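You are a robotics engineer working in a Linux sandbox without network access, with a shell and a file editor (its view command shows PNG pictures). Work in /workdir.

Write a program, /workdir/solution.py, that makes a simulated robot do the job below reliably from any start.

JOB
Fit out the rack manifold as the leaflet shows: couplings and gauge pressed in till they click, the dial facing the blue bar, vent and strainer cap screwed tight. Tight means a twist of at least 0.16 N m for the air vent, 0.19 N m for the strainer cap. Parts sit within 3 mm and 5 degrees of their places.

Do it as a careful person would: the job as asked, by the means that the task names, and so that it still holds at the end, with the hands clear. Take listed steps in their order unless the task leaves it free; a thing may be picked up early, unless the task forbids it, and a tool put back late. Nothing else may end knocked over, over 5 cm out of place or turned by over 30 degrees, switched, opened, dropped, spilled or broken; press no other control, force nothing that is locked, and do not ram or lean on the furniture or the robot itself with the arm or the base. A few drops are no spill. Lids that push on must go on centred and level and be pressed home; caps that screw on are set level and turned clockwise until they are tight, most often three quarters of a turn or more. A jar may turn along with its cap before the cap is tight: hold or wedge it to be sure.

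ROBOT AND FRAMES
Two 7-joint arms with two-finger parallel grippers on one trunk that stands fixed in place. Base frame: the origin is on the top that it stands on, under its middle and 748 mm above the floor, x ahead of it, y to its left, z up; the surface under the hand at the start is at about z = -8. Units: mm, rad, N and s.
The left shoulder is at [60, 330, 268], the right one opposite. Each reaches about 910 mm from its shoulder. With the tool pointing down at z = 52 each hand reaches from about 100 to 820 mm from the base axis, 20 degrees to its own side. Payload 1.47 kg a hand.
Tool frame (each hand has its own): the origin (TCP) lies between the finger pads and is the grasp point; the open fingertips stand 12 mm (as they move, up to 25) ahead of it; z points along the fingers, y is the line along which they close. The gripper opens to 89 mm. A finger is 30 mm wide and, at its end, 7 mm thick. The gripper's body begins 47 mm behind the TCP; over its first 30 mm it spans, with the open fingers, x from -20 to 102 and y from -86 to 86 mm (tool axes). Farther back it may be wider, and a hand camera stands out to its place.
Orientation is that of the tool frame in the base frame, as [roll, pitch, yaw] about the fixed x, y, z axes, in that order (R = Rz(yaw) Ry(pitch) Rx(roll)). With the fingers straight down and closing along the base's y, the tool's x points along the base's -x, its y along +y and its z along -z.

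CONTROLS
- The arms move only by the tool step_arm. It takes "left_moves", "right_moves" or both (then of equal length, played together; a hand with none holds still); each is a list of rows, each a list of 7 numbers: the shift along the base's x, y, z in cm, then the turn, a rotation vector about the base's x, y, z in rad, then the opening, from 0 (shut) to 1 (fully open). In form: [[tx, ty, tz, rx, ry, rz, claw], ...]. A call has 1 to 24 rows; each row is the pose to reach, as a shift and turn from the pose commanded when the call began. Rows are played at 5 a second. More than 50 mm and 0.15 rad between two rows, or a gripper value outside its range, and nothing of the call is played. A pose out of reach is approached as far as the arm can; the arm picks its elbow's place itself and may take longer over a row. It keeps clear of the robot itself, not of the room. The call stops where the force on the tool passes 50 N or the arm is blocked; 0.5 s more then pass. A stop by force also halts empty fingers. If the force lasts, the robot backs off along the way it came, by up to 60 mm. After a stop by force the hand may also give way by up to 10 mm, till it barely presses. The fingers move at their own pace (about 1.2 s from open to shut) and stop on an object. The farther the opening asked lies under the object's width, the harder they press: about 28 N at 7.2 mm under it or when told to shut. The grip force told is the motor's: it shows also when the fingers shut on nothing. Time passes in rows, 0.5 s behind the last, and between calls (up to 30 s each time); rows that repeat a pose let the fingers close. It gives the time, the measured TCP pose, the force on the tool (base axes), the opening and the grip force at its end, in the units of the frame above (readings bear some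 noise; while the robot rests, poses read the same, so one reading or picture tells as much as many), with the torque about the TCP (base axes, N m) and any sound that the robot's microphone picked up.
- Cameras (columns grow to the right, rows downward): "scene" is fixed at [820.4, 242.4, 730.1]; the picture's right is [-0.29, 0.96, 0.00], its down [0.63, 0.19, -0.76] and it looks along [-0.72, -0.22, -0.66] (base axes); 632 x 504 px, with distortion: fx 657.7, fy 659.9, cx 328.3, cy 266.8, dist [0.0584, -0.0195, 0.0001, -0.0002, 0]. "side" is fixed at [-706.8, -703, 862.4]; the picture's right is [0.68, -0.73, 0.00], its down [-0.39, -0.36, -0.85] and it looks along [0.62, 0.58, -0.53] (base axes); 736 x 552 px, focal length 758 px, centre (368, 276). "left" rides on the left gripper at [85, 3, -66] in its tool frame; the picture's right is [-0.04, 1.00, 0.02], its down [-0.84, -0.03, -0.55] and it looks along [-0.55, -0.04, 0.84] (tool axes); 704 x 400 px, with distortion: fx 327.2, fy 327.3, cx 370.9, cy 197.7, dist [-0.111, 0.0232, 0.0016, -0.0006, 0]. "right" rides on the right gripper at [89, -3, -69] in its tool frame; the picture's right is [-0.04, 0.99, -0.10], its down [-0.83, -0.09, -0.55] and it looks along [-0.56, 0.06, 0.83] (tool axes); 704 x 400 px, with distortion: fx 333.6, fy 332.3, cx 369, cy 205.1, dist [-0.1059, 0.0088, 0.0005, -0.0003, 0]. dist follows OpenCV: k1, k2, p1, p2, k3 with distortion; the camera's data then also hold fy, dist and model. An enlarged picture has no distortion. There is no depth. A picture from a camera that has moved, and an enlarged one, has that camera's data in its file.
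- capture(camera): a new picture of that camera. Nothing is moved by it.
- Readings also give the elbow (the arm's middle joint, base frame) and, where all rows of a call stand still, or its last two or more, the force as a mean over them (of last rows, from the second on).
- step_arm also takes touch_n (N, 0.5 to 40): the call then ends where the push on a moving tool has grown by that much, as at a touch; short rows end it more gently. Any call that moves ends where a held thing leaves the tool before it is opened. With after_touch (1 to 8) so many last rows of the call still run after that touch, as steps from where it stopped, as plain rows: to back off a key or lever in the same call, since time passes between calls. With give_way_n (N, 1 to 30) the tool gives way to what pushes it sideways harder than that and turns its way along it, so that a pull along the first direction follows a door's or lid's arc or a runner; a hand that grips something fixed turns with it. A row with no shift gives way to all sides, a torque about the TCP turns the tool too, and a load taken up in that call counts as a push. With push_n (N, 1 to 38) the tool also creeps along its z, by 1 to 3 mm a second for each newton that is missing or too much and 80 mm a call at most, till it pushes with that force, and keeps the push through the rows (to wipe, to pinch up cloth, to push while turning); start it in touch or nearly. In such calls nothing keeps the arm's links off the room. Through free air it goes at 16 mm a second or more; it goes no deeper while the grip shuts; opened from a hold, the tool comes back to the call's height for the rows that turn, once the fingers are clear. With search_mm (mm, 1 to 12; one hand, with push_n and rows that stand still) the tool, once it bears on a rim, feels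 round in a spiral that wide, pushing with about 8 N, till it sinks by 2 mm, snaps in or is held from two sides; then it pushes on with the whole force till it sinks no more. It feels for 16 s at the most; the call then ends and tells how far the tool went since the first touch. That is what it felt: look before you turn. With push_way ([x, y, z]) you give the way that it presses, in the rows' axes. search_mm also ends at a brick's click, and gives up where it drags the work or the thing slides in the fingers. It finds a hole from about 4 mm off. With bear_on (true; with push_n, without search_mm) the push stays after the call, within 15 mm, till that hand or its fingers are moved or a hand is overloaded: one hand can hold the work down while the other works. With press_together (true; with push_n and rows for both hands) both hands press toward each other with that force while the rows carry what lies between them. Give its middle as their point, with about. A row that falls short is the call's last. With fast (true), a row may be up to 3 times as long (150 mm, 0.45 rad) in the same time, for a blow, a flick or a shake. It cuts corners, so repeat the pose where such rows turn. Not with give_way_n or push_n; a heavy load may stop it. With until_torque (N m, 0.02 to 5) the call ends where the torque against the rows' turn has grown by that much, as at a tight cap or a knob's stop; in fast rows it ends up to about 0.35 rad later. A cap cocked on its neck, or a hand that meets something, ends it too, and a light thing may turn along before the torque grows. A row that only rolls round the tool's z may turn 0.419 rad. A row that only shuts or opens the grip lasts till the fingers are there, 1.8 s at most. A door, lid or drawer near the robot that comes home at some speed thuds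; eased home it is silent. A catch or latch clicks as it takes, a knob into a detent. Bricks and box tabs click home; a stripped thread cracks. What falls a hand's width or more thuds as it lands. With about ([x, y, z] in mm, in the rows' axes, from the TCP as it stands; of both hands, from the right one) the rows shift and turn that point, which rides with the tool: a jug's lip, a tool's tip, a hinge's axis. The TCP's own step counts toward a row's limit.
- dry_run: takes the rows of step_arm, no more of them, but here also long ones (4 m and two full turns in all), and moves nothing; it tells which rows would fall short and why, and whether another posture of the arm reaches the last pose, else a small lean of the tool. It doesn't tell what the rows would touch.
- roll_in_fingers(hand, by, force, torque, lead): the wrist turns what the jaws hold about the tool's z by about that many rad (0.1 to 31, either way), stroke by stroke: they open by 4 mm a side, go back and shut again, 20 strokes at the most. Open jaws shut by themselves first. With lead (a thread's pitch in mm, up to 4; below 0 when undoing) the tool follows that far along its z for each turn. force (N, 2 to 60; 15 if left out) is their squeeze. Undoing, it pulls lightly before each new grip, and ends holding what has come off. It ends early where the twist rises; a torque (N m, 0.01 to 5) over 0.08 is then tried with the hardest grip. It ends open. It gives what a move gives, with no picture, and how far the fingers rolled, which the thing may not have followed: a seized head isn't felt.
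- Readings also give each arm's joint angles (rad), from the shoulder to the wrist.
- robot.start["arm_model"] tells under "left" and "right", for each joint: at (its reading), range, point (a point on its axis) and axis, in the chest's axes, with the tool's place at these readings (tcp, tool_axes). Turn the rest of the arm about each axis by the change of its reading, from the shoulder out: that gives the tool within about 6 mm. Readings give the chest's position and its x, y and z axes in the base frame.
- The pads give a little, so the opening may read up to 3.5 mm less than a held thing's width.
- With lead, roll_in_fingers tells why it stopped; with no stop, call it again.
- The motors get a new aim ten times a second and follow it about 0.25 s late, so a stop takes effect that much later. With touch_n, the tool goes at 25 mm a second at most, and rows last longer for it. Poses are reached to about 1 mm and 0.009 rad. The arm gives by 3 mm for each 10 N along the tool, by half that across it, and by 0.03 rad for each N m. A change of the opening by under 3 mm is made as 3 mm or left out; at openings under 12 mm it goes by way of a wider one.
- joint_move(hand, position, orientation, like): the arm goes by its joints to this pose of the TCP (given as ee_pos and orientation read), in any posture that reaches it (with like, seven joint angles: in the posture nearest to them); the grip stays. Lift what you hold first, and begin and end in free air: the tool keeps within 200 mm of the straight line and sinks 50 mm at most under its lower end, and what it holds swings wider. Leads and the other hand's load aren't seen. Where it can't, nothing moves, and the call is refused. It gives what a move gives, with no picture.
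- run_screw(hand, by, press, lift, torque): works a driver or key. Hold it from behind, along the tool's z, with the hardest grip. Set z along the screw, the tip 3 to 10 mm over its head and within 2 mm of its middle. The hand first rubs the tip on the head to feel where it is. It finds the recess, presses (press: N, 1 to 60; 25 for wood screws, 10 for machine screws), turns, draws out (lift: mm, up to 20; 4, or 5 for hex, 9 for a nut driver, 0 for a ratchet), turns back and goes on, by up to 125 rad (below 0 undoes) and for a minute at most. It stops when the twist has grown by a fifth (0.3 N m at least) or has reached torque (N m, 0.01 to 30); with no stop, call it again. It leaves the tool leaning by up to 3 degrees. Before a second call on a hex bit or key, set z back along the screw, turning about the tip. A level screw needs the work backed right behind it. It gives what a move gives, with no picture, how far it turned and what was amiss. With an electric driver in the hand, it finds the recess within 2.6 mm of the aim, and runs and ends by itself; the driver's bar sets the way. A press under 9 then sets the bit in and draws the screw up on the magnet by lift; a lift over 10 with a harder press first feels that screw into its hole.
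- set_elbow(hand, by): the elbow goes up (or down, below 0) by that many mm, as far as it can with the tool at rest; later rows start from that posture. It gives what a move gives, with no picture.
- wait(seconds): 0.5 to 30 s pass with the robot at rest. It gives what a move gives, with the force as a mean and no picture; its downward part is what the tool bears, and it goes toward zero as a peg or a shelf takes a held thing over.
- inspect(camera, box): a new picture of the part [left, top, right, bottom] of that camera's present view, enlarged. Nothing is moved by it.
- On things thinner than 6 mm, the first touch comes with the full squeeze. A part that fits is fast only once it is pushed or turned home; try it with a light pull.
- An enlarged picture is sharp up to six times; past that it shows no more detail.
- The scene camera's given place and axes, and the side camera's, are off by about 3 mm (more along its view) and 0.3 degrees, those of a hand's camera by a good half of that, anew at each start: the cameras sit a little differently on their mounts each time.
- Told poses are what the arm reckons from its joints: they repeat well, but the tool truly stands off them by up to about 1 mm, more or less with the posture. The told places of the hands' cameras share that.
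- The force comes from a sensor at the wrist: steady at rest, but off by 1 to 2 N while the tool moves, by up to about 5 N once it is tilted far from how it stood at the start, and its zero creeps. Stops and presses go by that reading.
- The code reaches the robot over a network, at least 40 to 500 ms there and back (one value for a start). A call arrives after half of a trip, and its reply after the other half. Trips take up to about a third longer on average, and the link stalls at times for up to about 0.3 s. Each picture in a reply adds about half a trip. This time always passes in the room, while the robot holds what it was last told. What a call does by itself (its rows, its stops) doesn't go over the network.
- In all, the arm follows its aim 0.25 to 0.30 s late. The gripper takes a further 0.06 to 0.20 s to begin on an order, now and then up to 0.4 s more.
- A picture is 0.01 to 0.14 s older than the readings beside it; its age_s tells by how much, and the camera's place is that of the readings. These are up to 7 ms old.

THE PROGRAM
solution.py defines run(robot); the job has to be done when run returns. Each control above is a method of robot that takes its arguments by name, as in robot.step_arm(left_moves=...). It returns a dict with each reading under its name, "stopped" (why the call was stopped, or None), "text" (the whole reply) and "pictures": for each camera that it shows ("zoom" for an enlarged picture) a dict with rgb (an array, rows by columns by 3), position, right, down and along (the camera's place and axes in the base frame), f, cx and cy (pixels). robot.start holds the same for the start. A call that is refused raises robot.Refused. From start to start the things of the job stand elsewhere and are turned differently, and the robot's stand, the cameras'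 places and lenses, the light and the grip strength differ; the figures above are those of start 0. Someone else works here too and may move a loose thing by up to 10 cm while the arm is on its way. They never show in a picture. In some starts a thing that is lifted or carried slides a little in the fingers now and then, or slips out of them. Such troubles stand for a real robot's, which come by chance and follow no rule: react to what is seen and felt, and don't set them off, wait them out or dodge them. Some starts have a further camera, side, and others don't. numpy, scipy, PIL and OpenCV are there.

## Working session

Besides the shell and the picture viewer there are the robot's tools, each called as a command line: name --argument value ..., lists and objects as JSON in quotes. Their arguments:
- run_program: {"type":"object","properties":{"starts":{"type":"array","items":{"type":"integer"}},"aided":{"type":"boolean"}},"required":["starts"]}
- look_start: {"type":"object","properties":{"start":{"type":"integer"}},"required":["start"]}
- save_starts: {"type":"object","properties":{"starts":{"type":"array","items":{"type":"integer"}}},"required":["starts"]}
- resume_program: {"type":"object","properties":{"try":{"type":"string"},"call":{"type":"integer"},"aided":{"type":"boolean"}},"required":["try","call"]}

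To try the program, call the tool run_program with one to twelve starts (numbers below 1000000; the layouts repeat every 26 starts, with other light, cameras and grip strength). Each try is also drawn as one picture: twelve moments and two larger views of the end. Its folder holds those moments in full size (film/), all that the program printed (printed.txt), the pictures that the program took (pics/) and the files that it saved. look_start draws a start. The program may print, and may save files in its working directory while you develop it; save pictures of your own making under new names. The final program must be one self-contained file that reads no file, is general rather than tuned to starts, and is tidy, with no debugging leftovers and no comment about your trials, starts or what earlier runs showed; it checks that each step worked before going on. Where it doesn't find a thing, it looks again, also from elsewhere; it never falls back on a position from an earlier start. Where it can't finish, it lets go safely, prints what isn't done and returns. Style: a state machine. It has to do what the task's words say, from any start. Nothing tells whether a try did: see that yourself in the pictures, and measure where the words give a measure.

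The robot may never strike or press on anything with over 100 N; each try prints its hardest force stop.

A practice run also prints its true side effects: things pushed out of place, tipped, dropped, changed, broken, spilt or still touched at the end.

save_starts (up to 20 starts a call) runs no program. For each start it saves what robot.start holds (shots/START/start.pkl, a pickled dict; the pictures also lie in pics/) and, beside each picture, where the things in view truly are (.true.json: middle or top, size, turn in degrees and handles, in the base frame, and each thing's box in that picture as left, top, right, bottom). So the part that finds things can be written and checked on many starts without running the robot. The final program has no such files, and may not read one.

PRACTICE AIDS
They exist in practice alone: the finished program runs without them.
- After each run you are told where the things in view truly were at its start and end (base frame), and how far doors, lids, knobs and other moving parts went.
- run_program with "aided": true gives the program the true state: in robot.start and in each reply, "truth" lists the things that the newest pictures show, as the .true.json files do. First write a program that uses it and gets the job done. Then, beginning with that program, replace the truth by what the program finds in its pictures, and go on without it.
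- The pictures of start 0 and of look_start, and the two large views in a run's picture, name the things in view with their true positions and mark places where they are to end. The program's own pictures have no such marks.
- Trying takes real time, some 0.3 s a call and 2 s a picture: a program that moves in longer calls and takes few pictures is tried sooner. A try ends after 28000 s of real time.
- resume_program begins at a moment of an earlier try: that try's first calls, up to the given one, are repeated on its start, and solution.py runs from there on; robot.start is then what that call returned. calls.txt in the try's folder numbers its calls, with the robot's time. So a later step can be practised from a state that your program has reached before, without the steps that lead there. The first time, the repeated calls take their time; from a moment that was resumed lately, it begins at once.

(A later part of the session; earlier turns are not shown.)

```bash
cd /workdir && wc -l src/*.py && cat src/00_head.py src/05_dbg.py src/10_geometry.py src/20_arm.py
```

```text
    11 src/00_head.py
    58 src/05_dbg.py
   161 src/10_geometry.py
   166 src/20_arm.py
   151 src/30_view.py
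   173 src/40_rig.py
   210 src/50_plan.py
   163 src/60_manifold.py
   275 src/65_parts.py
   156 src/70_room.py
   284 src/75_grips.py
   150 src/80_survey.py
   258 src/85_hands.py
   232 src/90_job.py
  2448 total
from copy import copy
from dataclasses import dataclass
from functools import cached_property

import cv2
import numpy as np
from scipy import ndimage
from scipy.optimize import least_squares
from scipy.sparse.csgraph import dijkstra
from scipy.spatial.transform import Rotation

import pickle as _pickle, time as _time
np.set_printoptions(suppress=True, linewidth=200, precision=2)
class DBG:
    views = []; notes = []; t0 = _time.time(); rig = None; n = 0; f = None; truth = {}; off = False
    @classmethod
    def log(c, *a):
        if c.off: return print(*a) if c.off in ('print','all') else None
        if c.f is None: c.f = open('log.txt', 'w')
        print('[%d %.0fs cpu%.0f real%.0f]' % (c.n, c.rig.readings['time'] if c.rig else 0, _time.process_time(), _time.time() - c.t0), *[round(float(x), 2) if isinstance(x, (float, np.floating)) else x for x in a], file=c.f, flush=True)
    @classmethod
    def call(c, rig, control, args, r):
        c.rig = rig; c.n += 1
        if 'truth' in r: c.truth = r['truth']
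        if control in ('capture', 'inspect'): return
        h = args.get('hand') or ('left' if 'left_moves' in args else 'right')
        ex = {k: v for k, v in r.items() if not k.startswith(('stopped', 'text', 'time', 'truth', 'pictures', 'chest', 'arm_model', 'left_', 'right_')) and 'joints allow' not in k}
        op = {k: v for k, v in args.items() if k not in ('hand', 'left_moves', 'right_moves', 'position', 'orientation', 'like')}
        if control == 'dry_run': return c.log('  . dry', ex)
        c.log('  .', control[:5], h[0], op or '', r[h + '_ee_pos'], 'F', r[h + '_force'], 'T', r[h + '_ft_torque'], 'w', r[h + '_width'], r[h + '_gripper_force'], 'q', np.round(r[h + '_joint angles'], 2), (r['stopped'] or '')[:130], ex or '')
    @classmethod
    def view(c, v):
        v.n = c.n; c.views.append(dict(png=cv2.imencode(".png", v.rgb)[1], focal=v.focal, middle=v.middle, distortion=v.distortion, n=c.n, camera=v.camera, pose=v.pose.copy(), told=v.told, balls=v.robot_balls.astype(np.float32), truth=c.truth))
    @classmethod
    def note(c, tag, **k): c.notes.append(dict(tag=tag, n=c.n, **k))
    @classmethod
    def dump(c): _pickle.dump(dict(views=c.views, notes=c.notes), open('dbg.pkl', 'wb'))


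    NAME = {'red coupling': 'red port coupling', 'blue coupling': 'blue port coupling', 'air vent': 'air vent', 'strainer': 'mesh strainer', 'strainer cap': 'strainer cap', 'gauge': 'push-in gauge'}
    @classmethod
    def true_miss(c, part, tag='TRUE', axes=None):
        ts = [t for t in (c.truth or []) if t['name'] == c.NAME[part.kind.name]]
        if not ts: return c.log(tag, part.kind.name, part.centre)
        t = min(ts, key=lambda t: np.linalg.norm(t['centre'] - part.centre)); d = t['centre'] - part.centre
        c.log(tag, part.kind.name, 'true-model', d.round(1), '' if axes is None else (d @ axes).round(1), 'tilt', t['tilt'], 'yaw', t['yaw'], 'model yaw %.0f' % np.degrees(np.arctan2(part.pose[1, 0], part.pose[0, 0])), 'foot/top', (np.array(t['foot_top_z']) - [part.at(0)[2], part.at(part.kind.length)[2]]).round(1))
    @classmethod
    def held(c, H, tag):
        p = H.held_part(); T = H.rig.pose(H.load.hand)
        c.note('held', what=tag, pose=p.pose.copy(), tool=T, kind=p.kind.name, ports={k: q.pose.copy() for k, q in H.room.in_ports.items()})
        c.true_miss(p, 'HELD ' + tag, T[:3, :3])
    @classmethod
    def peek(c, rig, hand, part):
        if c.truth: rig.look(hand); c.true_miss(part)
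    @classmethod
    def checkpoint(c, job):
        K = list(dict.fromkeys(STEPS.values())); r = job.room
        c.note('check', time=job.rig.readings['time'], numbers=r.manifold.numbers, bare=np.packbits(r.bare), leaflet=[b.__dict__ for b in r.leaflet], loose=[(K.index(p.kind), p.pose) for p in r.loose], ports={k: p.pose for k, p in r.in_ports.items()}, done=set(job.done), corr=dict(job.rig.corrections), tones=dict(job.rig.bench_tones), aim=dict(job.rig.aim), jaws=dict(job.rig.jaws))
    resume = None; skip = ()
    @classmethod
    def main(c, job):
        if c.resume:
            d = c.resume; K = list(dict.fromkeys(STEPS.values())); r = job.room; r.set_manifold(Manifold(*d['numbers'])); r.bare = np.unpackbits(d['bare'])[:r.bare.size].reshape(r.bare.shape) > 0
            for b in d['leaflet']: B = Box.__new__(Box); B.__dict__.update(b); r.leaflet.append(B)
            r.loose = [Part(K[k], r.manifold.scale, p) for k, p in d['loose']]; r.in_ports = {k: Part(STEPS[k], r.manifold.scale, p) for k, p in d['ports'].items()}; r.map_unknown()
            job.done = d['done']; job.rig.corrections.update(d['corr']); job.rig.bench_tones.update(d['tones']); job.rig.aim = d['aim']; job.rig.jaws = d['jaws']; job.survey = job.choose
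        job.done |= set(c.skip)
        try: job.run()
        finally: c.dump()
# ----------------------------------------------------------------------------
# Geometry
# ----------------------------------------------------------------------------
EX, EY, UP = np.eye(3)


def norm(v):
    return np.linalg.norm(v, axis=-1)


def unit(v):
    v = np.asarray(v, float)
    return v / np.maximum(norm(v), 1e-9)[..., None]


def level(angle):
    """The level unit vector that has this heading."""
    return np.array([np.cos(angle), np.sin(angle), 0.0])


def heading(v):
    return float(np.arctan2(v[1], v[0]))


def wrap(angle):
    return (angle + np.pi) % (2 * np.pi) - np.pi


def around(count):
    return np.arange(count) * 2 * np.pi / count


def angle_between(a, b):
    return float(np.arccos(np.clip(unit(a) @ unit(b), -1, 1)))


def turn(vector):
    return Rotation.from_rotvec(vector).as_matrix()


def turn_between(start, end):
    """Rotation vector, in base axes, from the axes of one pose to those of another."""
    return Rotation.from_matrix(end[..., :3, :3] @ np.swapaxes(start[..., :3, :3], -1, -2)).as_rotvec()


def roll_pitch_yaw(pose):
    yaw = heading(pose[:3, 0])
    rest = turn(-yaw * UP) @ pose[:3, :3]
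    return [heading([rest[1, 1], -rest[1, 2]]), heading([rest[0, 0], -rest[2, 0]]), yaw]


def axes_from(z, x):
    """Right-handed axes with the given z and with x as near as may be to the given x."""
    z = unit(z)
    y = np.cross(z, x)
    if norm(y) < 1e-6:
        y = np.cross(z, np.roll(z, 1) * [1, -1, 1])
    y = unit(y)
    return np.stack([np.cross(y, z), y, z], 1)


def pose_of(axes, place):
    pose = np.eye(4)
    pose[:3, :3], pose[:3, 3] = axes, place
    return pose


def inverse(pose):
    return pose_of(pose[:3, :3].T, -pose[:3, :3].T @ pose[:3, 3])


def carry(pose, points):
    return np.asarray(points, float) @ pose[:3, :3].T + pose[:3, 3]


def shifted(pose, shift):
    return pose_of(pose[:3, :3], pose[:3, 3] + shift)


def turned(pose, vector, about=None):
    about = pose[:3, 3] if about is None else about
    axes = turn(vector)
    return pose_of(axes @ pose[:3, :3], about + axes @ (pose[:3, 3] - about))


def corner_distance(side, end):
    return np.hypot(np.maximum(side, 0), np.maximum(end, 0)) + np.minimum(np.maximum(side, end), 0)


def first_hit(enter, leave):
    return np.where((enter < leave) & (enter > 0), enter, np.inf)


class Box:
    def __init__(self, pose, low, high):
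        low, high = np.array(low, float), np.array(high, float)
        self.centre, self.axes, self.half = carry(pose, (low + high) / 2), pose[:3, :3], (high - low) / 2
        self.extent = np.abs(self.axes) @ self.half

    def distance(self, points):
        out = np.abs((points - self.centre) @ self.axes) - self.half
        return norm(np.maximum(out, 0)) + np.minimum(out.max(-1), 0)

    def hit(self, eye, rays):
        ways = rays @ self.axes + 1e-9
        middle, half = (self.centre - eye) @ self.axes / ways, self.half / np.abs(ways)
        return first_hit((middle - half).max(-1), (middle + half).min(-1))


class Drum:
    def __init__(self, start, end, radius):
        start, end = np.array(start, float), np.array(end, float)
        self.centre, self.axis = (start + end) / 2, unit(end - start)
        self.half, self.radius = norm(end - start) / 2, radius
        self.extent = np.abs(self.axis) * self.half + radius * np.sqrt(np.maximum(1 - self.axis ** 2, 0))

    def distance(self, points):
        offset = points - self.centre
        along = offset @ self.axis
        side = np.sqrt(np.maximum((offset ** 2).sum(-1) - along ** 2, 0)) - self.radius
        return corner_distance(side, np.abs(along) - self.half)

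    def hit(self, eye, rays):
        offset = self.centre - eye
        along, ways = offset @ self.axis, rays @ self.axis + 1e-9
        across = np.maximum((rays ** 2).sum(-1) - ways ** 2, 1e-9)
        nearest = (rays @ offset - along * ways) / across
        chord = np.sqrt(np.maximum(nearest ** 2 - (offset @ offset - along ** 2 - self.radius ** 2) / across, 0))
        middle, half = along / ways, self.half / np.abs(ways)
        return first_hit(np.maximum(nearest - chord, middle - half), np.minimum(nearest + chord, middle + half))


class Heap:
    """Whatever stands, up to a height, on the marked cells of a level grid."""

    def __init__(self, marked, corner, pitch, top):
        self.corner, self.pitch, self.top = corner, pitch, top
        self.field = pitch * (ndimage.distance_transform_edt(~marked) - ndimage.distance_transform_edt(marked) - 1)
        self.centre, self.extent = np.zeros(3), np.array([np.inf, np.inf, top])

    def distance(self, points):
        side = sample(self.field, (points - self.corner)[..., 1::-1] / self.pitch)
        return corner_distance(side, points[..., 2] - self.top)


def clearance(solids, centres, radii, enough=40.0):
    """Least gap between each set of balls (one set a row) and the solids, capped at `enough`."""
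    points = centres.reshape(-1, 3)
    radius = np.broadcast_to(radii, centres.shape[:-1]).reshape(-1)
    gap = np.full(len(points), enough)
    columns = np.ascontiguousarray(points.T, np.float32)
    reach = (radius + enough).astype(np.float32)
    for solid in solids:
        near = np.flatnonzero(np.abs(columns[1] - solid.centre[1]) < reach + solid.extent[1])
        for k in (0, 2):
            near = near[np.abs(columns[k, near] - solid.centre[k]) < reach[near] + solid.extent[k]]
        if len(near):
            gap[near] = np.minimum(gap[near], solid.distance(points[near]) - radius[near])
    return gap.reshape(centres.shape[:-1]).min(-1)


# ----------------------------------------------------------------------------
# The robot's body: shape and kinematics
# ----------------------------------------------------------------------------
HANDS = ("left", "right")
FULL_OPENING = 88.7
PAD_HALF_WIDTH = 16.0
JOINT_MARGIN = 0.09
JOINT_STIFFNESS = np.array([1500, 1150, 750, 780, 800, 700, 800.0])  # N m per rad


def other(hand):
    return HANDS[hand == "left"]


def tip_reach(opening):
    """How far the fingertips stand ahead of the TCP at this opening."""
    return float(np.interp(opening, [0, 15, 30, 45, 60, 75, 89], [24.2, 24.8, 24.6, 23.4, 21.0, 17.2, 12.0]))


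def finger_balls(opening):
    """Balls (x, y, z, radius; tool frame) that cover both fingers and their links."""
    tip, face = tip_reach(opening), opening / 2
    balls = [(x, face + 3.2, tip - z, 3.3) for x in (-13, -6.5, 0, 6.5, 13) for z in (3.1, 9)]
    balls += [(x, face + 3.2, tip - z, 3.5) for x in (-13, 0, 13) for z in (16, 23, 30, 37)]
    balls += [(x, face + 8.5, tip - z, 4.3) for x in (-4, 4) for z in (12, 20, 28, 36)]
    balls += [(x, face + 9.5, tip - 46, 8.5) for x in (-7, 7)]
    balls += [(0, face + 26, tip - 61, 11), (0, face + 43 - opening / 8, tip - 69 - opening / 8, 11)]
    balls = np.array(balls)
    return np.vstack([balls, balls * [1, -1, 1, 1]])


def palm_balls(mount):
    """Balls that cover the gripper's body and the camera on its mount (tool frame)."""
    camera = mount[:3, 3] - 15 * mount[:3, 2]
    balls = [(x, y, -61, 15) for x in (-11, 11) for y in (-36, -12, 12, 36)]
    balls += [(0, y, -85, 31) for y in (-24, 0, 24)] + [(0, y, -115, 37) for y in (-16, 16)]
    balls += [(0, 0, -147, 46), (0, 0, -180, 42), (0, 42, -172, 16), (-42, 0, -94, 23), (-42, 0, -116, 23)]
    balls += [(*camera, 21), (*((camera + [37, 0, -125]) / 2), 14)]
    return np.array(balls)


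def stand_solids(arms):
    """The post between the arms, and the column under each arm."""
    solids = [Drum([0, 0, -30], [0, 0, 45], 53), Drum([0, 0, 0], [0, 0, 90], 40),
              Box(np.eye(4), [-118, -30, 78], [72, 30, 110]), Drum([0, 0, 100], [-210, 0, 920], 27)]
    for arm in arms:
        foot = arm.shoulder * [1, 1, 0]
        solids += [Drum(foot - 30 * UP, foot + 12 * UP, 64), Drum(foot, arm.shoulder, 50)]
    return solids


def foot_plates(arms):
    return [Box(pose_of(np.eye(3), arm.shoulder * [1, 1, 0]), [-93, -67, -30], [82, 67, 1]) for arm in arms]


class Arm:
    """Kinematics of one arm, for many postures at a time."""

    def __init__(self, model, chest):
        self.at = np.array(model["at"])
        self.low, self.high = np.array(model["range"]).T
        self.points = carry(chest, model["point"])
        self.axes = unit(model["axis"]) @ chest[:3, :3].T
        tool_axes = Rotation.from_matrix(np.array(model["tool_axes"]).T).as_matrix()
        self.tool = chest @ pose_of(tool_axes, model["tcp"])
        self.cross = np.array([np.cross(axis, np.eye(3)).T for axis in self.axes])
        self.shoulder = self.points[0]
        self.sense = np.sign(self.axes[0, 2])

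    def chain(self, joints):
        """Points and axes of the joints, and the tool's pose, for each row of joint angles."""
        count = len(joints)
        sine, versine = np.sin(joints - self.at), 1 - np.cos(joints - self.at)
        axes = np.broadcast_to(np.eye(3), (count, 3, 3))
        place, last = np.broadcast_to(self.points[0], (count, 3)), self.points[0]
        points, directions = np.empty((count, 7, 3)), np.empty((count, 7, 3))
        for k, cross in enumerate(self.cross):
            place, last = place + axes @ (self.points[k] - last), self.points[k]
            points[:, k], directions[:, k] = place, axes @ self.axes[k]
            axes = axes @ (np.eye(3) + sine[:, k, None, None] * cross + versine[:, k, None, None] * (cross @ cross))
        tool = np.tile(np.eye(4), (count, 1, 1))
        tool[:, :3, :3], tool[:, :3, 3] = axes @ self.tool[:3, :3], place + axes @ (self.tool[:3, 3] - last)
        return points, directions, tool

    def link_balls(self, points, directions):
        """Centres and radii of balls that cover the links from the shoulder to the flange."""
        shoulder, upper, elbow, wrist, flange = (points[:, k] for k in (0, 2, 3, 4, 6))
        at_shoulder, at_elbow, forearm, at_wrist, tool = (self.sense * directions[:, k] for k in (1, 3, 4, 5, 6))
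        rise = unit(upper - shoulder)
        balls = [(shoulder + aside * at_shoulder + along * rise, radius) for aside, along, radius in (
            (0, 0, 56), (68, 0, 56), (72, 52, 52), (68, 105, 56), (0, 105, 54), (0, 160, 50), (0, 220, 52))]
        balls += [(elbow + 8 * at_elbow, 56), (elbow - 58 * at_elbow, 56)]
        balls += [(wrist - aside * at_elbow - back * forearm, radius) for aside, back, radius in (
            (58, 270, 56), (0, 255, 50), (0, 200, 47), (0, 150, 47))]
        balls += [(wrist - aside * at_wrist - back * forearm, radius) for aside, back, radius in (
            (42, 105, 44), (58, 55, 40), (50, 0, 48), (-5, 0, 48))]
        balls += [(flange - 100 * tool, 48), (flange - 55 * tool, 43)]
        return np.stack([centre for centre, _ in balls], 1), np.array([radius for _, radius in balls], float)

    def solve(self, poses, joints, rounds=8):
        """Joint angles that reach the poses by least movement from `joints`, and which of them do."""
        joints = np.array(joints, float)
        open_rows = np.arange(len(joints))
        for count in range(rounds + 1):
            points, directions, tool = self.chain(joints[open_rows])
            goal = poses[open_rows]
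            error = np.hstack([(goal[:, :3, 3] - tool[:, :3, 3]) / 300, turn_between(tool, goal)])
            busy = norm(error) > 1.5e-3
            open_rows = open_rows[busy]
            if count == rounds or not len(open_rows):
                break
            sweep = np.cross(directions[busy], tool[busy, None, :3, 3] - points[busy]) / 300
            effect = np.concatenate([sweep, directions[busy]], 2)
            gram = np.swapaxes(effect, 1, 2) @ effect + 2e-3 * np.eye(6)
            step = (effect @ np.linalg.solve(gram, error[busy, :, None]))[..., 0]
            joints[open_rows] += step / np.maximum(np.abs(step).max(1, keepdims=True) / 0.5, 1)
        reached = np.ones(len(joints), bool)
        reached[open_rows] = False
        return joints, reached

    def postures(self, poses):
        """Postures of several kinds that reach the poses: (index of the pose, joint angles)."""
        offset = poses[:, :3, 3] - 240 * poses[:, :3, 2] - self.shoulder
        kinds = [(swing, roll, 1.2) for swing in (0, -0.9, 0.9) for roll in (0, -1.7, 1.7)]
        kinds += [(side * swing, side * roll, bend) for side in (-1, 1)
                  for swing, roll, bend in ((1.7, -1.2, 1.2), (0.9, 2.6, -0.7), (1.5, 2.0, -0.9), (0.5, 0, -0.5))]
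        index = np.repeat(np.flatnonzero(norm(offset) < 720), len(kinds))
        if not len(index):
            return index, np.empty((0, 7))
        swing, roll, bend = np.tile(kinds, (len(index) // len(kinds), 1)).T
        span = norm(offset[index])
        seeds = np.zeros((len(index), 7))
        seeds[:, 0] = self.sense * np.arctan2(offset[index, 1], offset[index, 0]) + swing
        seeds[:, 1] = np.interp(span, [150, 400, 650], [-1.0, 0.1, 1.0])
        seeds[:, 2], seeds[:, 4], seeds[:, 5] = -0.8 * swing, roll, bend
        seeds[:, 3] = np.interp(span, [150, 400, 650], [2.7, 1.9, 0.8])
        tool = self.chain(seeds)[2]
        wanted = poses[index, :3, 0]
        seeds[:, 6] = self.sense * np.arctan2((wanted * tool[:, :3, 1]).sum(1), (wanted * tool[:, :3, 0]).sum(1))
        joints, reached = self.solve(poses[index], seeds, 20)
        middle = (self.low + self.high) / 2
        joints = middle + wrap(joints - middle)
        good = reached & (self.room(joints) > JOINT_MARGIN)
        return index[good], joints[good]

    def room(self, joints):
        """How far the joint that is nearest to a limit stays from it."""
        return np.minimum(joints - self.low, self.high - joints).min(-1)

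    def strain(self, joints):
        """A cost for postures that are near a limit, near a singular pose or much twisted."""
        near_limit = np.maximum(0.55 - np.minimum(joints - self.low, self.high - joints), 0).sum(-1)
        singular = np.maximum(0.45 - np.abs(joints[..., 5]), 0) + np.maximum(0.9 - joints[..., 3], 0)
        return 3 * near_limit + 3 * singular + 0.25 * joints[..., 2] ** 2 + 0.06 * joints[..., 4] ** 2

    def compliance(self, joints):
        """The shift (mm) and turn (rad) of the tool for each N and N m that acts on it."""
        points, directions, tool = (item[0] for item in self.chain(joints[None]))
        effect = np.hstack([np.cross(directions, tool[:3, 3] - points) / 1000, directions]).T
        give = effect / JOINT_STIFFNESS @ effect.T
        give[:3] *= 1000
        give[:3, :3] += 0.13 * (np.eye(3) + np.outer(tool[:3, 2], tool[:3, 2]))
        give[3:, 3:] += 0.03 * np.eye(3)
        return give
```

```bash
cd /workdir && cat src/30_view.py src/40_rig.py src/50_plan.py
```

```text
# ----------------------------------------------------------------------------
# Pictures
# ----------------------------------------------------------------------------
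USUAL_BENCH_TONES = (-0.5, -0.08, 4.95)


def ramp(value, low, high):
    """Rises from 0 at `low` to 1 at `high` (or falls, where `high` is the smaller)."""
    return np.clip((value - low) / (high - low), 0, 1)


def sample(image, pixels, outside=0.0):
    return ndimage.map_coordinates(image, [pixels[..., 1], pixels[..., 0]], order=1, cval=outside)


def disc(radius):
    return cv2.getStructuringElement(cv2.MORPH_ELLIPSE, (2 * radius + 1,) * 2)


def lattice(low, high, pitch, height):
    """Level grid of places; its rows run along x, its columns along y."""
    x, y = np.meshgrid(np.arange(low[0], high[0], pitch), np.arange(low[1], high[1], pitch), indexing="ij")
    return np.stack([x, y, np.full_like(x, height)], -1)


class View:
    """A picture and the camera that took it."""

    def __init__(self, picture, camera, correction):
        self.camera = camera
        self.rgb = np.ascontiguousarray(picture["rgb"], np.uint8)
        axes = np.stack([picture["right"], picture["down"], picture["along"]], 1)
        self.told = pose_of(Rotation.from_matrix(axes).as_matrix(), picture["position"])
        self.pose = self.told @ correction
        self.focal = np.array([picture["f"], picture.get("fy", picture["f"])], float)
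        self.middle = np.array([picture["cx"], picture["cy"]]) - 0.5
        self.distortion = np.array(picture.get("dist", np.zeros(5)), float)
        self.size = np.array(self.rgb.shape[1::-1])
        self.robot_balls = np.empty((0, 4))
        self.bench_tones = USUAL_BENCH_TONES

    @property
    def eye(self):
        return self.pose[:3, 3]

    def depth(self, points):
        return (points - self.eye) @ self.pose[:3, 2]

    def project(self, points):
        local = (np.asarray(points, float) - self.eye) @ self.pose[:3, :3]
        x, y = np.moveaxis(local[..., :2] / np.maximum(local[..., 2:], 1), -1, 0)
        if self.distortion.any():
            k1, k2, p1, p2, k3 = self.distortion
            r2 = np.minimum(x * x + y * y, 3)
            grow = 1 + r2 * (k1 + r2 * (k2 + r2 * k3))
            skew = 2 * np.clip(p1 * y + p2 * x, -0.02, 0.02)
            x, y = x * (grow + skew) + p2 * r2, y * (grow + skew) + p1 * r2
        return np.stack([x, y], -1) * self.focal + self.middle

    def shows(self, points, border=0):
        pixels = self.project(points)
        return ((pixels >= border) & (pixels <= self.size - 1 - border)).all(-1) & (self.depth(points) > 20)

    def rays(self, pixels):
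        flat = ((np.asarray(pixels, float) - self.middle) / self.focal).reshape(-1, 1, 2)
        flat = cv2.undistortPointsIter(flat, np.eye(3), self.distortion, None, None, (cv2.TERM_CRITERIA_COUNT, 9, 0))
        flat = flat.reshape(np.shape(pixels))
        return flat @ self.pose[:3, :2].T + self.pose[:3, 2]

    def on_level(self, pixels, height):
        rays = self.rays(pixels)
        return self.eye + rays * (height - self.eye[2]) / np.minimum(rays[..., 2:], -1e-3)

    def flat(self, image, places, outside=0.0):
        """The values of an image of this view at a grid of places."""
        pixels = self.project(places).astype(np.float32)
        pixels[self.depth(places) < 20] = -9
        return cv2.remap(image, pixels, None, cv2.INTER_LINEAR, borderValue=outside)

    @cached_property
    def grey(self):
        return self.rgb.mean(2, dtype=np.float32)

    def tones(self):
        """Logarithms of red over green, of blue over green, and of green."""
        red, green, blue = np.moveaxis(np.log(cv2.GaussianBlur(self.rgb + np.float32(12), (0, 0), 0.5)), -1, 0)
        return red - green, blue - green, green

    @cached_property
    def colours(self):
        """For each colour, how much each pixel is of it, from 0 to 255."""
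        warm, cool, light = self.tones()
        bench_warm, bench_cool, bench_light = self.bench_tones
        lit = ramp(light + np.maximum(np.maximum(warm, cool), 0) - bench_light, -1.2, -0.9)
        red = lit * ramp(warm - np.abs(cool), 0.3, 0.7)
        blue = lit * ramp(cool - bench_cool, 0.1, 0.25) * ramp(cool - warm - bench_cool + bench_warm, 0.1, 0.45)
        green = lit * ramp(cool - bench_cool, -0.12, -0.26) * ramp(warm, -0.15, -0.3)
        brass = lit * ramp(cool - bench_cool / 2, -0.22, -0.42) * ramp(warm, -0.3, -0.15) * (1 - red)
        dull = np.maximum(1 - red - blue - green - brass, 0)
        bench = lit * dull * ramp(warm / bench_warm, 0.35, 0.65)
        nearby = cv2.blur(bench * (light - bench_light), (121, 121)) / (cv2.blur(bench, (121, 121)) + 0.02)
        dark = (dull - bench) * ramp(light - bench_light - nearby, -0.1, -0.3)
        shares = {"red": red, "blue": blue, "green": green, "brass": brass, "bench": bench, "dark": dark,
                  "grey": dull - bench, "any": 1 - bench}
        return {name: np.uint8(255 * share) for name, share in shares.items()}


class Cover:
    """Where known things, given as solids with their colours, and the robot stand in a picture."""

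    def __init__(self, view, coloured_solids, bench):
        step = 3
        rays = view.rays(np.stack(np.meshgrid(*(np.arange(0, side, step) for side in view.size)), -1))
        ways = unit(rays).astype(np.float32)
        depth = np.full(rays.shape[:2], np.inf, np.float32)
        front = np.full(rays.shape[:2], "", "U5")

        def sighted(centre, radius):
            offset = np.float32(centre - view.eye)
            if norm(offset) < radius:
                return np.nonzero(depth)
            return np.nonzero(ways @ offset > np.sqrt(offset @ offset - radius ** 2))

        def enter(where, depths, colour):
            front[tuple(index[depths < depth[where]] for index in where)] = colour
            depth[where] = np.minimum(depth[where], depths)

        def spread(image, shrink):
            return shrink(image, 2, origin=-1).repeat(step, 0).repeat(step, 1)[:view.size[1], :view.size[0]]

        for solid, colour in coloured_solids:
            where = sighted(solid.centre, norm(solid.extent))
            depths = solid.hit(view.eye, rays[where])
            depths[depths * np.minimum(rays[where][:, 2], -1e-6) < bench - 1 - view.eye[2]] = np.inf
            enter(where, depths, colour or "any")
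        for ball in view.robot_balls + [0, 0, 0, 2.5]:
            if norm(ball[:3] - view.eye) > ball[3] + 10 and view.depth(ball[:3]) > -ball[3]:
                enter(sighted(ball[:3], ball[3]), view.depth(ball[:3]), "any")
        self.depth = spread(depth, ndimage.minimum_filter)
        # For each colour, where the known things may show it themselves.
        self.explains = {name: np.isfinite(self.depth) for name in ("grey", "dark", "any")}
        for name in ("red", "blue", "green", "brass"):
            self.explains[name] = spread((front == name) | (front == "any"), ndimage.maximum_filter)


def bench_tones(views, places):
    """The tones of the blue-green bench top as one camera renders it, from places where most is bare."""
    tones = np.concatenate([np.transpose([sample(tone, view.project(places[view.shows(places)]))
                                          for tone in view.tones()]) for view in views])
    tones = tones[(tones[:, 0] < -0.12) & (tones[:, 2] > 4.1)]
    return np.median(tones, 0) if len(tones) > 50 else USUAL_BENCH_TONES
# ----------------------------------------------------------------------------
# The robot's controls
# ----------------------------------------------------------------------------
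TOUCH = 3.0  # N


class Setback(Exception):
    """A step did not work as it should."""


class Refusal(Setback):
    """The robot did not take a call."""


def rows_through(start, goals, step=30.0, swing=0.12):
    """Poses, at most `step` mm and `swing` rad apart, that lead straight from goal to goal."""
    poses = []
    for goal in goals:
        shift, spin = (goal - start)[:3, 3], turn_between(start, goal)
        count = max(1, int(np.ceil(max(norm(shift) / step, norm(spin) / swing))))
        poses += [shifted(turned(start, spin * k / count), shift * k / count) for k in range(1, count + 1)]
        start = goal
    return poses


class Rig:
    """Sends the calls and keeps the latest readings and the commanded poses."""

    def __init__(self, robot):
        self.robot = robot
        self.readings = dict(robot.start)
        chest_axes = Rotation.from_matrix(np.array(self.readings["chest axes"]).T).as_matrix()
        chest = pose_of(chest_axes, self.readings["chest position"])
        self.arms = {hand: Arm(self.readings["arm_model"][hand], chest) for hand in HANDS}
        self.aim = {hand: self.pose(hand) for hand in HANDS}
        self.jaws = {hand: self.opening(hand) for hand in HANDS}
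        self.lenses = dict(self.readings["pictures"])
        for camera in HANDS + ("scene",):
            if camera not in self.lenses:
                self.lenses[camera] = robot.capture(camera=camera)["pictures"][camera]
        self.corrections = {camera: np.eye(4) for camera in self.lenses}
        self.bench_tones = {camera: USUAL_BENCH_TONES for camera in self.lenses}
        self.mounts = {hand: inverse(self.pose(hand)) @ View(self.lenses[hand], hand, np.eye(4)).told
                       for hand in HANDS}
        self.clicked = False

    def pose(self, hand):
        axes = Rotation.from_euler("xyz", self.readings[hand + "_orientation"]).as_matrix()
        return pose_of(axes, self.readings[hand + "_ee_pos"])

    def height(self, hand):
        return self.readings[hand + "_ee_pos"][2]

    def joints(self, hand):
        return np.array(self.readings[hand + "_joint angles"])

    def opening(self, hand):
        return self.readings[hand + "_width"]

    def force(self, hand):
        return np.array(self.readings[hand + "_force"])

    def torque(self, hand):
        return np.array(self.readings[hand + "_ft_torque"])

    def balls(self, hand):
        """Balls (x, y, z, radius) that cover an arm and its hand as they stand."""
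        arm = self.arms[hand]
        centres, radii = arm.link_balls(*arm.chain(self.joints(hand)[None])[:2])
        tool = np.vstack([palm_balls(self.mounts[hand]), finger_balls(self.opening(hand))])
        return np.vstack([np.c_[centres[0], radii], np.c_[carry(self.pose(hand), tool[:, :3]), tool[:, 3]]])

    def call(self, control, **arguments):
        try:
            reply = getattr(self.robot, control)(**arguments)
        except self.robot.Refused as refusal:
            raise Refusal(f"{control} was refused: {refusal}") from None
        self.readings.update(reply)
        self.clicked |= any(word in str(reply.get("heard")) for word in ("snap", "click"))
        DBG.call(self, control, arguments, reply)  #DBG
        return reply

    def follow(self, hand, poses, **options):
        """Moves through the poses, one a row. Tells whether the move was stopped on its way."""
        claw = float(np.clip(self.jaws[hand] / FULL_OPENING, 0, 1))
        for first in range(0, len(poses), 24):
            start, part = self.aim[hand], poses[first:first + 24]
            rows = [[*((pose - start)[:3, 3] / 10).tolist(), *turn_between(start, pose).tolist(), claw]
                    for pose in part]
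            reply = self.call("step_arm", **{hand + "_moves": rows}, **options)
            short = any("out of reach" in key for key in reply)
            self.aim[hand] = self.pose(hand) if reply["stopped"] or short else part[-1]
            if reply["stopped"]:
                return True
            if short and norm((self.pose(hand) - part[-1])[:3, 3]) > 2:
                raise Setback(f"the {hand} arm fell short of its pose")
        return False

    def glide(self, hand, goal, step=30.0, swing=0.12, rest=0, **options):
        """Moves straight to a pose. Tells whether the move was stopped on its way."""
        return self.follow(hand, rows_through(self.aim[hand], [goal], step, swing) + [goal] * rest, **options)

    def move(self, hand, goal, step=30.0, rest=0):
        """Moves straight to a pose through free air."""
        if self.glide(hand, goal, step, rest=rest):
            raise Setback(f"the {hand} arm was stopped on its way")

    def rise(self, hand, by, step=30.0):
        self.move(hand, shifted(self.aim[hand], by * UP), step)

    def lower(self, hand, goal, height, step):
        """Feels its way to `height` above a pose, making up for what the arm misses its aim by. True at a touch."""
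        pose = self.pose(hand)
        aim = shifted(turned(self.aim[hand], turn_between(pose, goal)), (goal - pose)[:3, 3] + height * UP)
        return self.glide(hand, aim, step, rest=1, touch_n=TOUCH)

    def set_jaws(self, hand, opening):
        self.jaws[hand] = float(np.clip(opening, 0, FULL_OPENING))
        self.follow(hand, [self.aim[hand]] * 3)

    def swing(self, hand, joints, goal):
        """Moves by the joints to a pose, in the posture nearest to the given one."""
        reply = self.call("joint_move", hand=hand, position=goal[:3, 3].tolist(), orientation=roll_pitch_yaw(goal),
                          like=joints.tolist())
        self.aim[hand] = self.pose(hand) if reply["stopped"] else goal
        if reply["stopped"]:
            raise Setback(f"the {hand} arm was stopped: {reply['stopped']}")

    def bear(self, hand, push, zero, contact):
        """Shifts the aim so that the tool bears straight down on `contact` with `push` N and no side force."""
        missing = push * UP - (self.force(hand) - zero)
        lever = (contact - self.pose(hand)[:3, 3]) / 1000
        change = -self.arms[hand].compliance(self.joints(hand)) @ np.r_[missing, np.cross(lever, missing)]
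        return self.glide(hand, shifted(turned(self.aim[hand], change[3:]), change[:3]), step=2.5, rest=2)

    def search(self, hand, reach, push):
        """Feels round for a hole under what the hand holds. Gives what the robot tells of it."""
        row = [0.0] * 6 + [self.jaws[hand] / FULL_OPENING]
        reply = self.call("step_arm", **{hand + "_moves": [row] * 4}, search_mm=reach, push_n=push, push_way=[0, 0, -1])
        self.aim[hand] = self.pose(hand)
        return reply["stopped"] or ""

    def view_of(self, picture, camera):
        view = View(picture, camera, self.corrections[camera])
        view.robot_balls = np.vstack([self.balls(hand) for hand in HANDS])
        view.bench_tones = self.bench_tones[camera]
        return view

    def look(self, camera):
        view = self.view_of(self.call("capture", camera=camera)["pictures"][camera], camera)
        DBG.view(view)  #DBG
        return view

    def blind_view(self, camera):
        """The camera's present geometry, without a new picture."""
        view = self.view_of(self.lenses[camera], camera)
        if camera in HANDS:
            view.pose = self.pose(camera) @ self.mounts[camera] @ self.corrections[camera]
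        return view

    def zoom(self, camera, points, border):
        """An enlarged picture that shows the points and `border` mm around them."""
        whole, points = self.blind_view(camera), np.atleast_2d(points)
        pixels = whole.project(points)
        spare = (border * whole.focal[0] / np.maximum(whole.depth(points), 20))[:, None]
        low = np.clip((pixels - spare).min(0), 0, whole.size - 16)
        high = np.clip((pixels + spare).max(0) + 1, low + 16, whole.size)
        box = [int(value) for value in (*low, *high)]
        view = self.view_of(self.call("inspect", camera=camera, box=box)["pictures"]["zoom"], camera)
        DBG.view(view)  #DBG
        return view


# ----------------------------------------------------------------------------
# Planning of clear postures and ways
# ----------------------------------------------------------------------------
TRAVEL_GAP = 10.0


class NoWay(Setback):
    """No clear way was found; nothing has moved."""


def ball_gap(centres, radii, other_centres, other_radii):
    squares = ((centres ** 2).sum(-1)[..., :, None] + (other_centres ** 2).sum(-1)[..., None, :]
               - 2 * centres @ np.swapaxes(other_centres, -1, -2))
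    return (np.sqrt(np.maximum(squares, 0)) - radii[:, None] - other_radii).min((-1, -2))


class Planner:
    """Plans for one arm, with its jaws at a given opening and perhaps a load, among given solids."""

    def __init__(self, rig, hand, solids, opening=None, load=None, other_parked=False):
        self.rig, self.hand, self.arm, self.solids = rig, hand, rig.arms[hand], solids
        opening = max(rig.opening(hand), rig.jaws[hand]) if opening is None else opening
        palm = palm_balls(rig.mounts[hand]) + [0, 0, 0, 3]
        load = np.empty((0, 4)) if load is None else load
        self.tool = np.vstack([palm, finger_balls(opening), load])
        fingers = [(0, side * (opening / 2 + out), tip_reach(opening) - back, 20)
                   for side in (-1, 1) for out, back in ((4, 12), (30, 65))]
        self.rough_tool = np.vstack([palm[8:], fingers, load])
        self.columns = [Drum(arm.shoulder * [1, 1, 0], arm.shoulder, 70) for arm in rig.arms.values()]
        partner = rig.arms[other(hand)]
        posture = park_posture(partner) if other_parked else rig.joints(other(hand))
        points, directions, tool = partner.chain(posture[None])
        centres, radii = partner.link_balls(points, directions)
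        self.partner = (np.vstack([centres[0], carry(tool[0], [[20, 0, -110], [0, 0, -30]])]), np.r_[radii, 100, 90])

    @staticmethod
    def placed(poses, balls):
        return balls[:, :3] @ np.swapaxes(poses[:, :3, :3], 1, 2) + poses[:, None, :3, 3]

    def tool_gap(self, poses, enough=20.0):
        """Gap between the hand alone and the room, for each pose."""
        return clearance(self.solids, self.placed(poses, self.tool), self.tool[:, 3], enough)

    def gap(self, joints):
        """Gap between the whole arm and everything else, for each posture."""
        points, directions, poses = self.arm.chain(joints)
        links, link_radii = self.arm.link_balls(points, directions)
        outer = np.concatenate([links[:, 11:], self.placed(poses, self.rough_tool)], 1)
        radii = np.r_[link_radii[11:], self.rough_tool[:, 3]]
        own = np.min([clearance(self.columns, outer, radii, 20.0),
                      ball_gap(outer[:, 2:], radii[2:], links[:, :6], link_radii[:6]) - 18,
                      ball_gap(outer[:, 8:], radii[8:], links[:, 9:12], link_radii[9:12]) - 10,
                      ball_gap(outer, radii, *self.partner) - 14,
                      ball_gap(links[:, 5:11], link_radii[5:11], *self.partner) - 14], 0)
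        room = np.minimum(self.tool_gap(poses), clearance(self.solids, links[:, 5:], link_radii[5:] + 10, 20.0))
        return np.where(own > 0, room, np.minimum(room, own))

    def trace(self, joints, ways):
        """Follows ways (one a row, each a series of poses) from postures.

        Gives the postures at their ends and the least gap on each; below 0 where the arm cannot follow.
        """
        joints, least = joints.copy(), np.full(len(joints), np.inf)
        for k in range(ways.shape[1]):
            rows = np.flatnonzero(least > 0)
            if not len(rows):
                break
            found, reached = self.arm.solve(ways[rows, k], joints[rows])
            smooth = reached & (self.arm.room(found) > JOINT_MARGIN) & (np.abs(found - joints[rows]).max(1) < 0.7)
            joints[rows] = found
            least[rows] = np.minimum(least[rows], np.where(smooth, self.gap(found), -1))
        return joints, least

    def reach(self, poses, lift=0.0):
        """Clear postures that come straight down by `lift` onto the poses.

        Gives the index of the pose, the posture above it and a cost, one entry a posture.
        """
        poses = np.asarray(poses).reshape(-1, 4, 4)
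        nothing = np.empty(0, int), np.empty((0, 7)), np.empty(0)
        clear = np.flatnonzero(self.tool_gap(poses, 1.0) > 0) if len(poses) else []
        if not len(clear):
            return nothing
        index, joints = self.arm.postures(poses[clear])
        if not len(index):
            return nothing
        gap = self.gap(joints)
        index, joints, gap = clear[index[gap > 0]], joints[gap > 0], gap[gap > 0]
        cost = self.arm.strain(joints) + 2 * ramp(gap, 6, 0)
        if lift and len(index):
            ways = np.repeat(poses[index, None], 4, 1)
            ways[:, :, 2, 3] += lift * np.array([0.15, 0.4, 0.7, 1])
            joints, least = self.trace(joints, ways)
            index, joints, cost = index[least > 0], joints[least > 0], cost[least > 0]
        if not len(index):
            return nothing
        free = self.gap(joints) > 0.5 * TRAVEL_GAP
        return index[free], joints[free], np.maximum(cost, self.arm.strain(joints))[free]

    def effort(self, joints):
        """A cost for the way from the present posture."""
        return 0.12 * norm((joints - self.rig.joints(self.hand)) * [1, 1, 1, 1, 0.8, 0.8, 0.5])

    def raised(self, joints):
        """Postures with the tool ever higher above where `joints` has it."""
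        pose, found = self.arm.chain(joints[None])[2][0], [joints]
        for height in (50, 120, 200, 280):
            posture, reached = self.arm.solve(shifted(pose, height * UP)[None], found[-1][None])
            if not reached[0]:
                break
            found.append(posture[0])
        return found[1:]

    def way(self, goal):
        """Postures that lead from the present one to `goal`, joined by straight lines in joint space."""
        start = self.rig.joints(self.hand)
        ends = np.array([start, goal])
        end_gaps = self.gap(ends)
        upright = []
        for place, joints in zip(self.arm.chain(ends)[2][:, :3, 3], ends):
            swing = self.arm.sense * heading(place - self.arm.shoulder)
            upright += [[swing, -0.25, 0, 1.75, roll, 1.55, joints[6]] for roll in (0, joints[4])]
        nodes = np.array([start, goal, *self.raised(start), *self.raised(goal), *upright])
        chance = np.random.default_rng(0)
        checked = {}
        for extra in (0, 40, 80, 120):
            share = chance.random((extra, 1))
            strewn = (nodes[chance.integers(len(nodes), size=extra)] * share
                      + nodes[chance.integers(len(nodes), size=extra)] * (1 - share) + chance.normal(0, 0.3, (extra, 7)))
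            fresh = strewn if extra else nodes[2:]
            fresh = fresh[(self.arm.room(fresh) > JOINT_MARGIN) & (self.gap(fresh) > TRAVEL_GAP)]
            nodes = np.vstack([nodes if extra else ends, fresh])
            route = self.shortest_clear_route(nodes, end_gaps, checked)
            if route:
                return list(nodes[route[1:]])
        raise NoWay(f"no clear way for the {self.hand} arm")

    def shortest_clear_route(self, nodes, end_gaps, checked):
        """The shortest route from node 0 to node 1; an edge is checked only once a route would use it."""
        lengths = norm((nodes[:, None] - nodes) * [1, 1, 1, 1, 0.6, 0.6, 0.3]) + 0.4
        for _ in range(150):
            for (a, b), clear in checked.items():
                if not clear:
                    lengths[a, b] = lengths[b, a] = np.inf
            before = dijkstra(lengths, indices=0, return_predecessors=True)[1]
            if before[1] < 0:
                return None
            route = [1]
            while route[0]:
                route.insert(0, int(before[route[0]]))
            for a, b in zip(route, route[1:]):
                if (a, b) not in checked:
                    span = np.abs(nodes[b] - nodes[a]).max()
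                    share = np.linspace(0, 1, int(span / 0.03) + 2)
                    need = np.full(len(share), TRAVEL_GAP)
                    for node, distance in ((a, share * span), (b, (1 - share) * span)):
                        if node < 2:
                            need = np.minimum(need, end_gaps[node] - 1 + 15 * distance)
                    checked[a, b] = (self.gap(nodes[a] + share[:, None] * (nodes[b] - nodes[a])) >= need).all()
                if not checked[a, b]:
                    break
            else:
                return route
        return None

    def legs(self, start, goal):
        """Cuts a line in joint space into legs on which the tool keeps near a straight line."""
        share = np.linspace(0, 1, 13)[:, None]
        places = self.arm.chain(start + share * (goal - start))[2][:, :3, 3]
        bow = norm(places - (places[0] + share * (places[-1] - places[0]))).max()
        dip = places[[0, -1], 2].min() - places[:, 2].min()
        if bow < 150 and dip < 35 and np.abs(goal - start).max() < 2.4:
            return [goal]
        middle = (start + goal) / 2
        return self.legs(start, middle) + self.legs(middle, goal)

    def steer(self, goal, pose):
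        """Leads the tool row by row along the line to a posture, leaving the elbow to the robot."""
        start = self.rig.joints(self.hand)
        share = np.linspace(0, 1, int(np.abs(goal - start).sum() / 0.1) + 2)[1:, None]
        poses = list(self.arm.chain(start + share * (goal - start))[2])
        if self.rig.follow(self.hand, rows_through(self.rig.aim[self.hand], poses[:-1] + [pose])):
            raise Setback(f"the {self.hand} arm was stopped on its way")

    def travel(self, goal, pose=None):
        """Brings the arm to the posture `goal` (and the tool exactly to `pose`) on a clear way."""
        for _ in range(5):
            stops = [self.rig.joints(self.hand)] + self.way(goal)
            legs = [leg for a, b in zip(stops, stops[1:]) for leg in self.legs(a, b)]
            ends = list(self.arm.chain(np.array(legs))[2])
            ends[-1] = ends[-1] if pose is None else pose
            for leg, end in zip(legs, ends):
                try:
                    self.rig.swing(self.hand, leg, end)
                except Refusal:
                    DBG.log("refused", leg.round(2), __import__("sys").exc_info()[1])  #DBG
                    self.steer(leg, end)
                if leg is legs[-1]:
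                    return
                if np.abs(self.rig.joints(self.hand) - leg).max() > 0.35:
                    DBG.log("posture off", (self.rig.joints(self.hand) - leg).round(2), leg.round(2))  #DBG
                    break
        raise Setback(f"the {self.hand} arm does not take the planned posture")


def park_posture(arm):
    """High up and turned outward, away from the work and from the other arm."""
    return np.array([arm.sense * np.sign(arm.shoulder[1]) * 2.3, -0.1, 0, 1.3, 0, 1.9, 0])
```

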